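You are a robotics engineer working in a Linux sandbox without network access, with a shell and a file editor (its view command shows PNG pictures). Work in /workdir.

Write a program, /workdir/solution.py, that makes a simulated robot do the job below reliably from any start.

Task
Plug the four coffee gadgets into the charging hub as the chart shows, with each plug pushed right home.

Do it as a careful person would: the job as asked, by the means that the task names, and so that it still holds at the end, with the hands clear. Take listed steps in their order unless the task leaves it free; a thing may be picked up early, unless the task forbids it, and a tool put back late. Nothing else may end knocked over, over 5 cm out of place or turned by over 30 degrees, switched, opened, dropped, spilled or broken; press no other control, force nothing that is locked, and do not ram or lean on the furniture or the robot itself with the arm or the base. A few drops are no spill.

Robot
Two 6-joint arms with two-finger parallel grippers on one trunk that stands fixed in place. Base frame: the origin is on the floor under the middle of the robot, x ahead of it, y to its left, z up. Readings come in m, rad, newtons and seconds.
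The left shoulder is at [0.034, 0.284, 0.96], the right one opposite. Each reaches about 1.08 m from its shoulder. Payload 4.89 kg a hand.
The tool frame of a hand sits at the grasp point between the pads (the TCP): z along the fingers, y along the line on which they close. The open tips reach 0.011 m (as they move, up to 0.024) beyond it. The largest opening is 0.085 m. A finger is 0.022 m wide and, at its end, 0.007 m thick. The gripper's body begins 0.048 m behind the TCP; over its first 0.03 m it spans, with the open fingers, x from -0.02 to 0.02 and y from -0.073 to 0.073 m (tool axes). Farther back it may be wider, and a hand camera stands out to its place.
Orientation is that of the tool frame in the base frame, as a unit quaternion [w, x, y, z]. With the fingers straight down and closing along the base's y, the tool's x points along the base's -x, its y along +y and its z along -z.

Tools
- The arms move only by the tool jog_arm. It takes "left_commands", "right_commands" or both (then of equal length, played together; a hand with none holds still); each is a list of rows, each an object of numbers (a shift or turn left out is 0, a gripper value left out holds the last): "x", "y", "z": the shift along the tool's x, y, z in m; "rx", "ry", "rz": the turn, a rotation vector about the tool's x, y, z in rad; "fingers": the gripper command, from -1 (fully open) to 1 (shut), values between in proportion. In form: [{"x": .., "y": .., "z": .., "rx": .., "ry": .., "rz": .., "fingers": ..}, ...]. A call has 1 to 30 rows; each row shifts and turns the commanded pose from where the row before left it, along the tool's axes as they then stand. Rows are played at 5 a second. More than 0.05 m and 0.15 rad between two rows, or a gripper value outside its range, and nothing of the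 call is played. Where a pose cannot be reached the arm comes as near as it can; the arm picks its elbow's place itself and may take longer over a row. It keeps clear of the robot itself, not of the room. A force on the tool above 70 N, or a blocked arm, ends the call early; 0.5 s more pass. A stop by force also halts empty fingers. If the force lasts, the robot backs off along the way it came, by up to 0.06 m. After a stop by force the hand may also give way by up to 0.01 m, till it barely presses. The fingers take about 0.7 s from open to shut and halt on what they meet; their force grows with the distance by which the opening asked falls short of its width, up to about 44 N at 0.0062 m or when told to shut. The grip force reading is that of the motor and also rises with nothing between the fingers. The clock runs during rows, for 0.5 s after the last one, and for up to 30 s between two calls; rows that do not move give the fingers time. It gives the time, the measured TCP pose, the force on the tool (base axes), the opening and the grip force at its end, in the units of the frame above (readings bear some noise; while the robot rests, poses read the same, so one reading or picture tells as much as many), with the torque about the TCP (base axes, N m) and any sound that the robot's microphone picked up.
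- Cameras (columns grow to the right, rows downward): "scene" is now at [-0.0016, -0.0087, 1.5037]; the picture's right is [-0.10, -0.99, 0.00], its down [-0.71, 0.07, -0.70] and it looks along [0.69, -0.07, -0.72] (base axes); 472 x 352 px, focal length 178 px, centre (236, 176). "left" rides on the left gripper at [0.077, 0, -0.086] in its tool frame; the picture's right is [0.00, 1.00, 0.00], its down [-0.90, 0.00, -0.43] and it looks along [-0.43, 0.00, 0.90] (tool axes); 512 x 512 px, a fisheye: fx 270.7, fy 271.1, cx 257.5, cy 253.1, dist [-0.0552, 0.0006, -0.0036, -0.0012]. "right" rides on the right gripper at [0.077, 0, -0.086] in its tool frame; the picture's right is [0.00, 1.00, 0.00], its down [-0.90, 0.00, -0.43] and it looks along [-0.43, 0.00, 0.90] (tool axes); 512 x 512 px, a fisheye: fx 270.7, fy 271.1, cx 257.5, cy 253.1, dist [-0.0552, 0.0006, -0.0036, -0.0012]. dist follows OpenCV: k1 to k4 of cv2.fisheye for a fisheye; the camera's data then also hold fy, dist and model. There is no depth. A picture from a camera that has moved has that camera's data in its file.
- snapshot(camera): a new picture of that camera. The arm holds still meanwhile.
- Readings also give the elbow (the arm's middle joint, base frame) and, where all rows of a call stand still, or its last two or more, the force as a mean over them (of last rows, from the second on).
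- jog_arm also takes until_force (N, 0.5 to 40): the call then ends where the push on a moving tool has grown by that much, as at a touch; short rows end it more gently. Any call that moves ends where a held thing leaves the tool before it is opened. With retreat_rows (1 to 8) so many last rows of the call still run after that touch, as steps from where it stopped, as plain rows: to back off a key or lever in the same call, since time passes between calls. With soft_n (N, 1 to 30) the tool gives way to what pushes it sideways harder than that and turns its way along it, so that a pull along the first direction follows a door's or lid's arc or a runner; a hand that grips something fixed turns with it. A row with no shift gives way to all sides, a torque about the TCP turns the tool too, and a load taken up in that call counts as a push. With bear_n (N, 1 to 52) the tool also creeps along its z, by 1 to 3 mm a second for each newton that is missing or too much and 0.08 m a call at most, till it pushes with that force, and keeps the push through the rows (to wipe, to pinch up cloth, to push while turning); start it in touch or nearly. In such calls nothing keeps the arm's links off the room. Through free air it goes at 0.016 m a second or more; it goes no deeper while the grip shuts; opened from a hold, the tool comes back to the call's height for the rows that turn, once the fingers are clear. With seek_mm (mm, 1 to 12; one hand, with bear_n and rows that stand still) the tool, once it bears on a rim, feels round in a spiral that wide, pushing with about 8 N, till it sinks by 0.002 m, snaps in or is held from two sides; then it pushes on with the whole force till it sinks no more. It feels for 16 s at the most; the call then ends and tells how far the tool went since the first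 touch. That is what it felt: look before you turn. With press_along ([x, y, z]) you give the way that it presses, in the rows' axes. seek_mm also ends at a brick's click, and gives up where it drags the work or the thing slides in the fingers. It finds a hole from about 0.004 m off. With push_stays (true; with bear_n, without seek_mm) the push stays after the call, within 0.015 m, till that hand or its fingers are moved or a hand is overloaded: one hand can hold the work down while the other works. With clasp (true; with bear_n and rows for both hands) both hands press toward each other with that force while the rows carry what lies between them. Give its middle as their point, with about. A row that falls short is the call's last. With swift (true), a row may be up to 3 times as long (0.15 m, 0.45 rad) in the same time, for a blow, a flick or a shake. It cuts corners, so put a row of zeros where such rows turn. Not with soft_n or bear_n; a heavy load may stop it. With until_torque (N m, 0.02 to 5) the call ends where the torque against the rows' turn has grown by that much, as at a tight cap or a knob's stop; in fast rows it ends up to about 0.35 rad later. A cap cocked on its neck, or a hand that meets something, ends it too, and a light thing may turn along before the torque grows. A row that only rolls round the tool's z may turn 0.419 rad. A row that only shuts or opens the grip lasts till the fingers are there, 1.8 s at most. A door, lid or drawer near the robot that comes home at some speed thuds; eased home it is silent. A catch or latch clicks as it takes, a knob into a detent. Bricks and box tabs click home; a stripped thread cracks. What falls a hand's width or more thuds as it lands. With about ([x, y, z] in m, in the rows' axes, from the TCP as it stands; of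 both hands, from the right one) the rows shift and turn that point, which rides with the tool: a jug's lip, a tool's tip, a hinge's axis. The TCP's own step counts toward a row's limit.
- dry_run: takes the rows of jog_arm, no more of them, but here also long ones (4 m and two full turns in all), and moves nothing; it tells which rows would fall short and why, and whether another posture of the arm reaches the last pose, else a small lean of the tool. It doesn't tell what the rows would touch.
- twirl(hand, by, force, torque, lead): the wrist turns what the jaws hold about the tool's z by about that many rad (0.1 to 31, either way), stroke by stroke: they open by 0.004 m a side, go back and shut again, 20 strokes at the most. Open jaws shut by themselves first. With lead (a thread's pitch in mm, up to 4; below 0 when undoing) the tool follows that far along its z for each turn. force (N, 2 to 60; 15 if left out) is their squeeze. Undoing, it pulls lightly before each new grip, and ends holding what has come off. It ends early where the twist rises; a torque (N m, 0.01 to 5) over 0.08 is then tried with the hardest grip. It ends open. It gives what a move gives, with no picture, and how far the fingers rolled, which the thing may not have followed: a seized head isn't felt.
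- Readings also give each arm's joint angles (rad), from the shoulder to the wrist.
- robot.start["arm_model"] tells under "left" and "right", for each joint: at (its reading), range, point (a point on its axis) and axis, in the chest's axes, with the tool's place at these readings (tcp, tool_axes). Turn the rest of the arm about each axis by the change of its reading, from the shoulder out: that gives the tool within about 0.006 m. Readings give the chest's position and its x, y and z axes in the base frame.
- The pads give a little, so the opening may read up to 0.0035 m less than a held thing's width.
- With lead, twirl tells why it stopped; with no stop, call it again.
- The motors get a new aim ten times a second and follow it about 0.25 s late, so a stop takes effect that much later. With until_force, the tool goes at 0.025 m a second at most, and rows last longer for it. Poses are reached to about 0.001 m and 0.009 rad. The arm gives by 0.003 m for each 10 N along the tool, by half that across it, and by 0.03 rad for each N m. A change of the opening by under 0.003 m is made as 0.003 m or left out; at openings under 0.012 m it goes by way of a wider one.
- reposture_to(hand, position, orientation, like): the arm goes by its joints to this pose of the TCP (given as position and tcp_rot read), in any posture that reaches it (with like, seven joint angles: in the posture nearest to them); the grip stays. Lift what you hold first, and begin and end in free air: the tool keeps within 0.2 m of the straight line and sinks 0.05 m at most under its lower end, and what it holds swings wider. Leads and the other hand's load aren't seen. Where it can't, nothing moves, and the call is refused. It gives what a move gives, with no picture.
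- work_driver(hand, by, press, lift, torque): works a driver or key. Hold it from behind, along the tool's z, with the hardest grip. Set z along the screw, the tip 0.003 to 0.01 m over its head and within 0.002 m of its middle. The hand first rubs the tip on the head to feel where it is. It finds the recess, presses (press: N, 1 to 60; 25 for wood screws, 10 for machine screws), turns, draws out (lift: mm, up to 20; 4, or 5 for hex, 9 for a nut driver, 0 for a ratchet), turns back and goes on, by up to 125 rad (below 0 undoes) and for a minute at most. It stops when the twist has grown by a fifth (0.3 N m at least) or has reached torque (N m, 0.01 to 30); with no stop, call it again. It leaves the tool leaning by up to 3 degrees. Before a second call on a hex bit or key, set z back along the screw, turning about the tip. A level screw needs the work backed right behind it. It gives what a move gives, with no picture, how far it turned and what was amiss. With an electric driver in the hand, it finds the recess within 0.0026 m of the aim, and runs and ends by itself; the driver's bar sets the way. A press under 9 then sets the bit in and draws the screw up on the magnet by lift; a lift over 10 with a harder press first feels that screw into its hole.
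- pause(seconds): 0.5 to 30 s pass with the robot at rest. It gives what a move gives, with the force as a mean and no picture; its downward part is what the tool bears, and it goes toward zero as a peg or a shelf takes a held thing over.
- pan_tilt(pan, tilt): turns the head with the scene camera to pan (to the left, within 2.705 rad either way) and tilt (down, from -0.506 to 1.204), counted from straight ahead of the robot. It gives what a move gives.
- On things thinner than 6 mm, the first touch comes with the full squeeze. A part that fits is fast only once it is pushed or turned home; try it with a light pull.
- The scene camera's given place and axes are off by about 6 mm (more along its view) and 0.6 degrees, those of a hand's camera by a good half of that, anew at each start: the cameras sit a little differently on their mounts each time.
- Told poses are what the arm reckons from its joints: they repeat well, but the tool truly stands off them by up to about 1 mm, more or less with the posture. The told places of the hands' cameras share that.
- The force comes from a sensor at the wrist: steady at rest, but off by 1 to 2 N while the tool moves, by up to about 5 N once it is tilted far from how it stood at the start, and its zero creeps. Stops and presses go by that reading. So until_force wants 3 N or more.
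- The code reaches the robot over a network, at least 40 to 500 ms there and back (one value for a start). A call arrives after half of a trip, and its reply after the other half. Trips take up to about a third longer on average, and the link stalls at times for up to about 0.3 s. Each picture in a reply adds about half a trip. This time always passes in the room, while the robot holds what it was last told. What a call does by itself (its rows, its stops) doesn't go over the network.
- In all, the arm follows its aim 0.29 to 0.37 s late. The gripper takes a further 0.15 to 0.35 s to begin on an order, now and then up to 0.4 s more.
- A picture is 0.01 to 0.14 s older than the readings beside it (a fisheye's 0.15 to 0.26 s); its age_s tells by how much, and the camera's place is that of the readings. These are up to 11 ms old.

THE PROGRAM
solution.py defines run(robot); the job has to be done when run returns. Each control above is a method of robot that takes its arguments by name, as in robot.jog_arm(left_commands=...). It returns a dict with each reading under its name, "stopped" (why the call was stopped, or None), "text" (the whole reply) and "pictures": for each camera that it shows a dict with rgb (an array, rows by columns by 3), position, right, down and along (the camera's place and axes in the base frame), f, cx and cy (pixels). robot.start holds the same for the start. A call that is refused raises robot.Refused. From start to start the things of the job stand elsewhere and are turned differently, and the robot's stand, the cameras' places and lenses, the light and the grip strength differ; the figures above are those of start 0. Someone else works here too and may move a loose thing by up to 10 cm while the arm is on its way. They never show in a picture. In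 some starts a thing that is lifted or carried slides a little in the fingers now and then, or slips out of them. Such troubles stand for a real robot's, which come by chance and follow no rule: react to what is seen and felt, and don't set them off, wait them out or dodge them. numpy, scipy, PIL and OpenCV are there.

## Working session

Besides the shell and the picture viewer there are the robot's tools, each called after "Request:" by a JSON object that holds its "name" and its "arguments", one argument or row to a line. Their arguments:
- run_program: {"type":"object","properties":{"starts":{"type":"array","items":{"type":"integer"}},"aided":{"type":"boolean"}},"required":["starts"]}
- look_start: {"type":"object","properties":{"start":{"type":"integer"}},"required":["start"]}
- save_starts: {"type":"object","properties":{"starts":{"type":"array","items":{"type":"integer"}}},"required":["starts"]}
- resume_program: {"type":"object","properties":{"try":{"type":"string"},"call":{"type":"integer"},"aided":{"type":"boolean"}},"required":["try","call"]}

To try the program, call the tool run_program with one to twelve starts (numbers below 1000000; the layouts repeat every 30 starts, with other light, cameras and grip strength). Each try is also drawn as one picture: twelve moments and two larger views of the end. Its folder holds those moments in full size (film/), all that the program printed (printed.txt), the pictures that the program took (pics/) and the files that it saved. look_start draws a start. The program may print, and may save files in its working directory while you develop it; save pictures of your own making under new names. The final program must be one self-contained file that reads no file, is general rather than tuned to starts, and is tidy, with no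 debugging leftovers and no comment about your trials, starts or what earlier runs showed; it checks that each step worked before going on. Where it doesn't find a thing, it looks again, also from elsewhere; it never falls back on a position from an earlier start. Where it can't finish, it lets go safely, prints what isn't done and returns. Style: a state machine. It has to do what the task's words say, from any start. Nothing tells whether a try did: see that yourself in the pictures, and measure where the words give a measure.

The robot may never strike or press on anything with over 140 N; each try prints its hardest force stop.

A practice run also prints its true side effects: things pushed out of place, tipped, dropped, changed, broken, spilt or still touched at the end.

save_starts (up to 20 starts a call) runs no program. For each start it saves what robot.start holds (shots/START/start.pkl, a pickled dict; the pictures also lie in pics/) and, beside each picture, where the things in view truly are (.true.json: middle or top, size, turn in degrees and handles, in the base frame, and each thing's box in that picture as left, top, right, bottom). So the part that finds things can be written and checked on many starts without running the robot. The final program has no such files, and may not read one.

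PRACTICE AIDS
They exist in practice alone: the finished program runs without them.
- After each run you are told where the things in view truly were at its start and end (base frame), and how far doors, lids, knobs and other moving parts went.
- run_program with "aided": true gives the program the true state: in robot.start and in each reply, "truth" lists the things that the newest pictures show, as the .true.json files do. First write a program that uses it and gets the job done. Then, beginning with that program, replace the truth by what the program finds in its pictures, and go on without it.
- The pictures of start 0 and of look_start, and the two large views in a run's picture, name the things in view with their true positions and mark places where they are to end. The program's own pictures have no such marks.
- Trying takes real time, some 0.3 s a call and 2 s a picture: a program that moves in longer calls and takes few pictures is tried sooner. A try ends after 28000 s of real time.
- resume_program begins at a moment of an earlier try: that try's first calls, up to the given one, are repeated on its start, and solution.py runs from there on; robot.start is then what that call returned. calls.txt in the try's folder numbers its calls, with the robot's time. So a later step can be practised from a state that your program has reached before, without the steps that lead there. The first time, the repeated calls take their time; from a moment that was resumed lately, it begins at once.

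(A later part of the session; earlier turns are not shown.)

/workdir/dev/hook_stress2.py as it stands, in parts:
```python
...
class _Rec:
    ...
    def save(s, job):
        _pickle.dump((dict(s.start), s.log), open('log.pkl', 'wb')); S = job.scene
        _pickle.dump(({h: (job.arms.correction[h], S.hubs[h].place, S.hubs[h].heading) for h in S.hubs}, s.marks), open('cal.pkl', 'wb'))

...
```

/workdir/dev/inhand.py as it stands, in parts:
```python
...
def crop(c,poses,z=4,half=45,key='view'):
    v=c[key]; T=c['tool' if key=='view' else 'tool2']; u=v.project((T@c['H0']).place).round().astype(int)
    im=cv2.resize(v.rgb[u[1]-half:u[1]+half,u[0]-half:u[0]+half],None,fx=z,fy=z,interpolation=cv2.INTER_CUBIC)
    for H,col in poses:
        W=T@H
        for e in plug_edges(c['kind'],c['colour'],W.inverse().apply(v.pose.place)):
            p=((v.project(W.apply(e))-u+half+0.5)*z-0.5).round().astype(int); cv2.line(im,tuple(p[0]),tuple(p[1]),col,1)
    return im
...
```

View /tmp/tr1029.png

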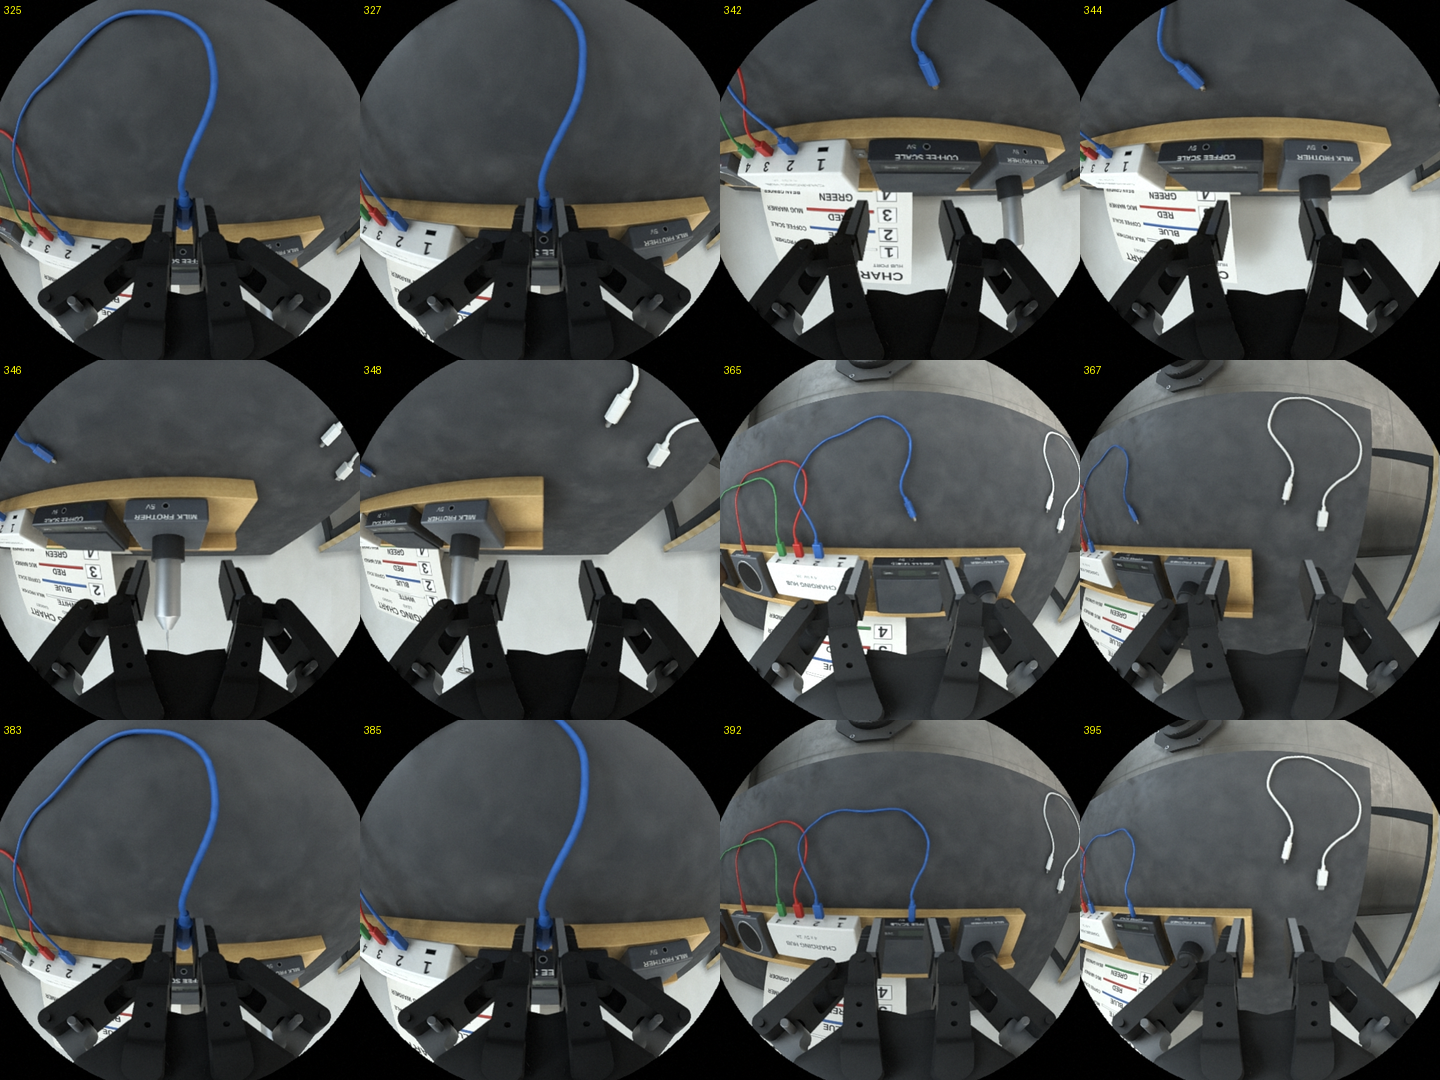

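View /tmp/ends.png

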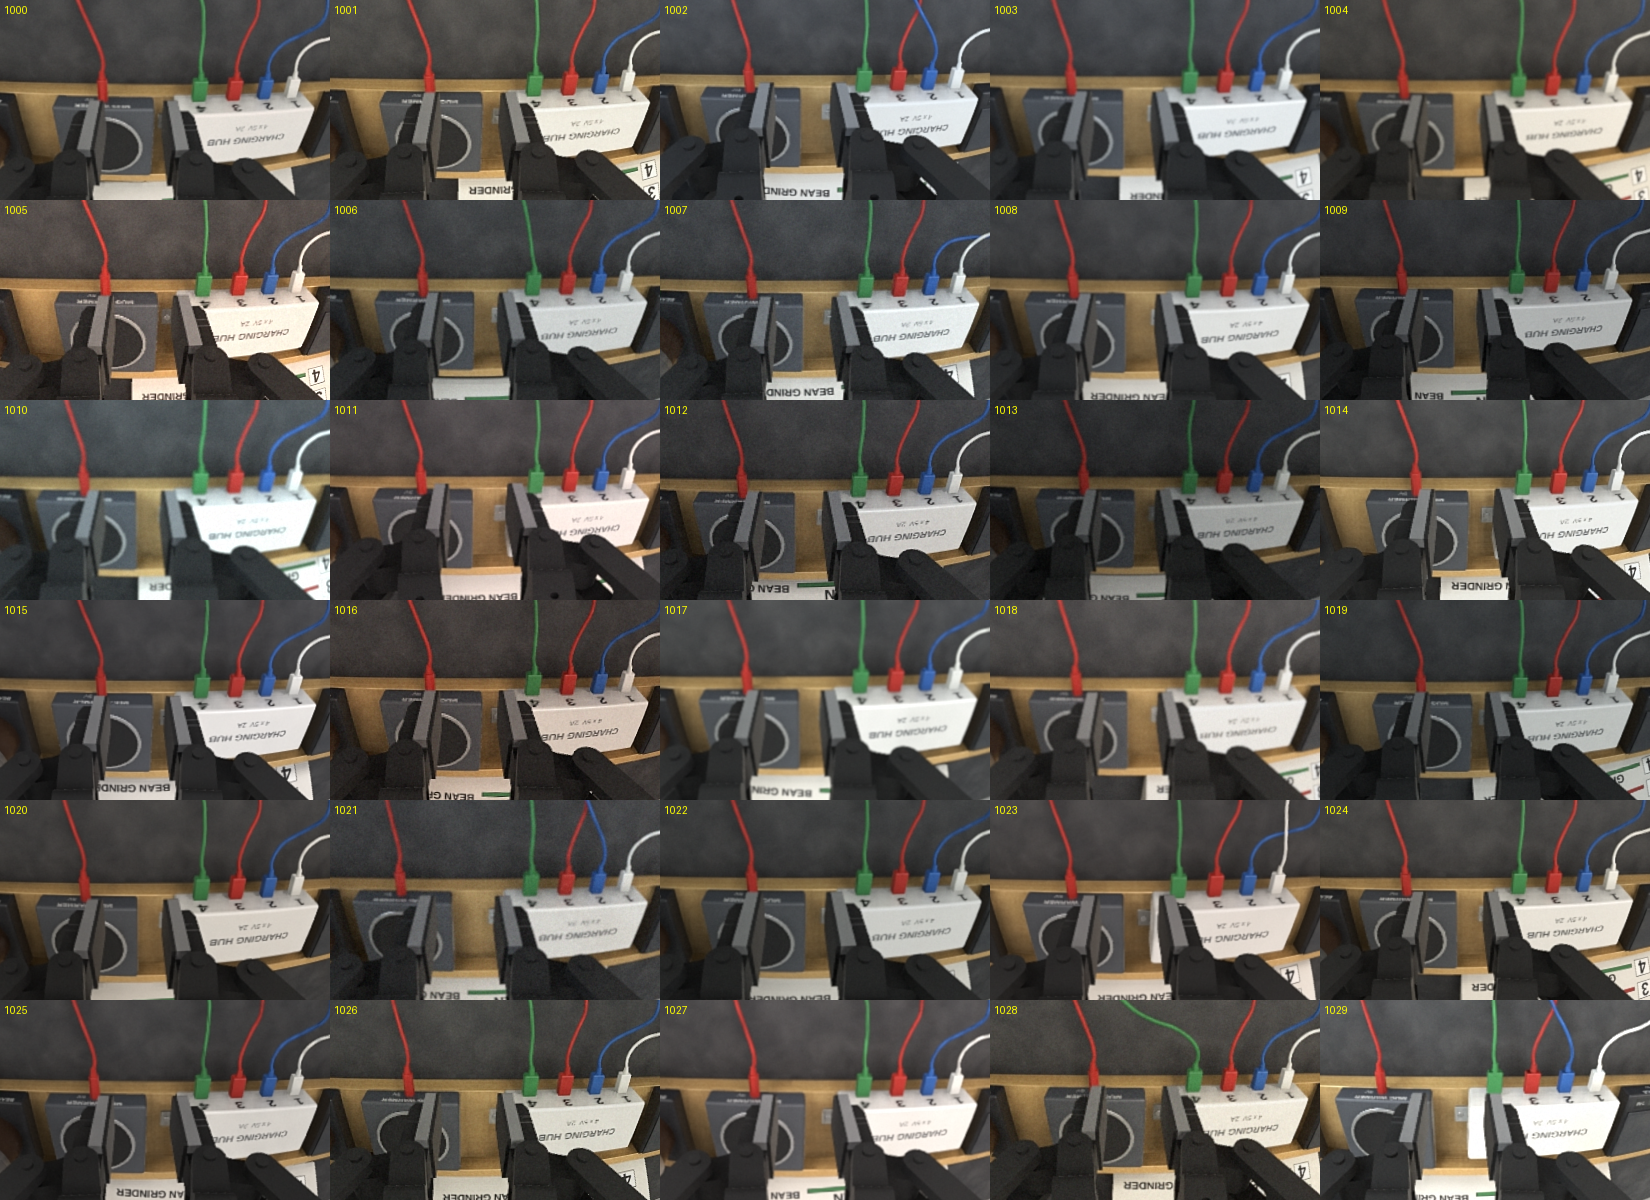

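```bash
cd /workdir && python3 - <<'EOF'
from PIL import Image, ImageDraw
import glob, numpy as np, cv2
runs=sorted(glob.glob('runs/026_start10*')+glob.glob('runs/027_start10*')+glob.glob('runs/028_start10*'))
im=Image.new('RGB',(6*240,5*200))
for i,r in enumerate(runs):
    f=sorted(glob.glob(r+'/pics/*_right.png'))[-1]
    p=Image.open(f).convert('RGB'); a=np.asarray(p).astype(float)
    g=(a[...,1]-0.58*a[...,0]-0.42*a[...,2])/(a.max(2)+12)
    m=(g>0.2)[:310,:400]
    n,l,s,c=cv2.connectedComponentsWithStats(m.astype(np.uint8))
    k=1+np.argmax(s[1:,4]); ys,xs=np.nonzero(l==k)
    left=xs<xs.min()+25
    j=np.argmax(ys[left]); x,y=xs[left][j],ys[left][j]
    q=p.crop((x-36,y-36,x+36,y+24)).resize((240,200),Image.LANCZOS).point(lambda v:min(255,int(v*1.4)))
    ImageDraw.Draw(q).text((4,4),r[-4:],fill='yellow')
    im.paste(q,((i%6)*240,(i//6)*200))
im.save('/tmp/ends2.png')
EOF
python3 dev/lint.py 2>&1 | tail -3; md5sum solution.py
```

```text
    s=open(sys.argv[1]).read(); T=ast.parse(s)
           ~~~~~~~~^^^
IndexError: list index out of range
1e79875d6bf66f1b819d44d1ebcebb85  solution.py
```

View /tmp/ends2.png

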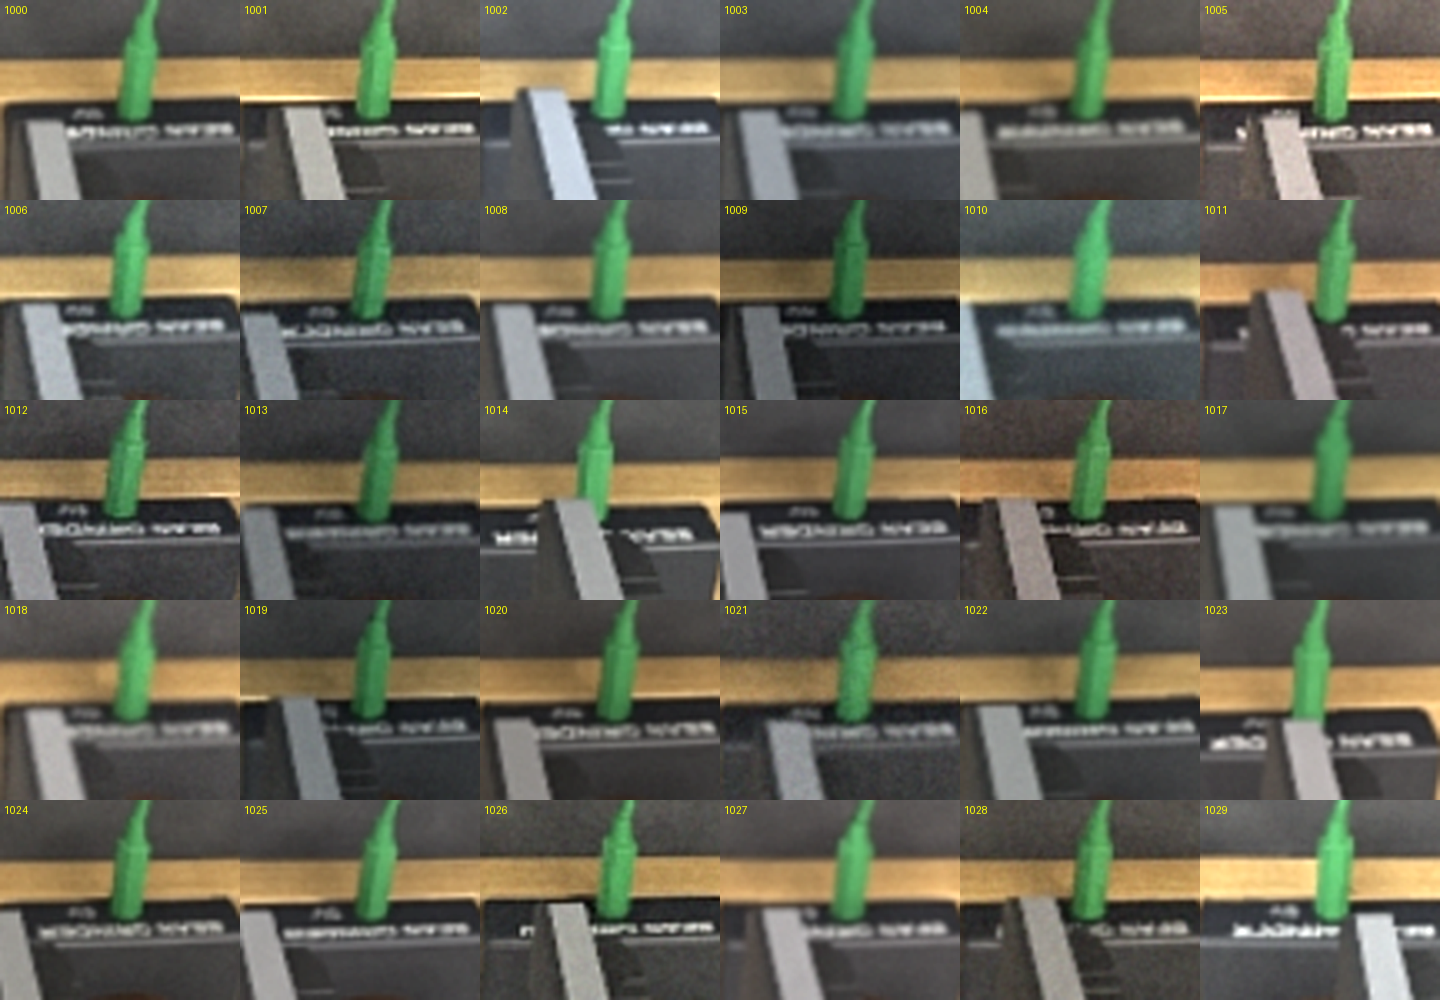

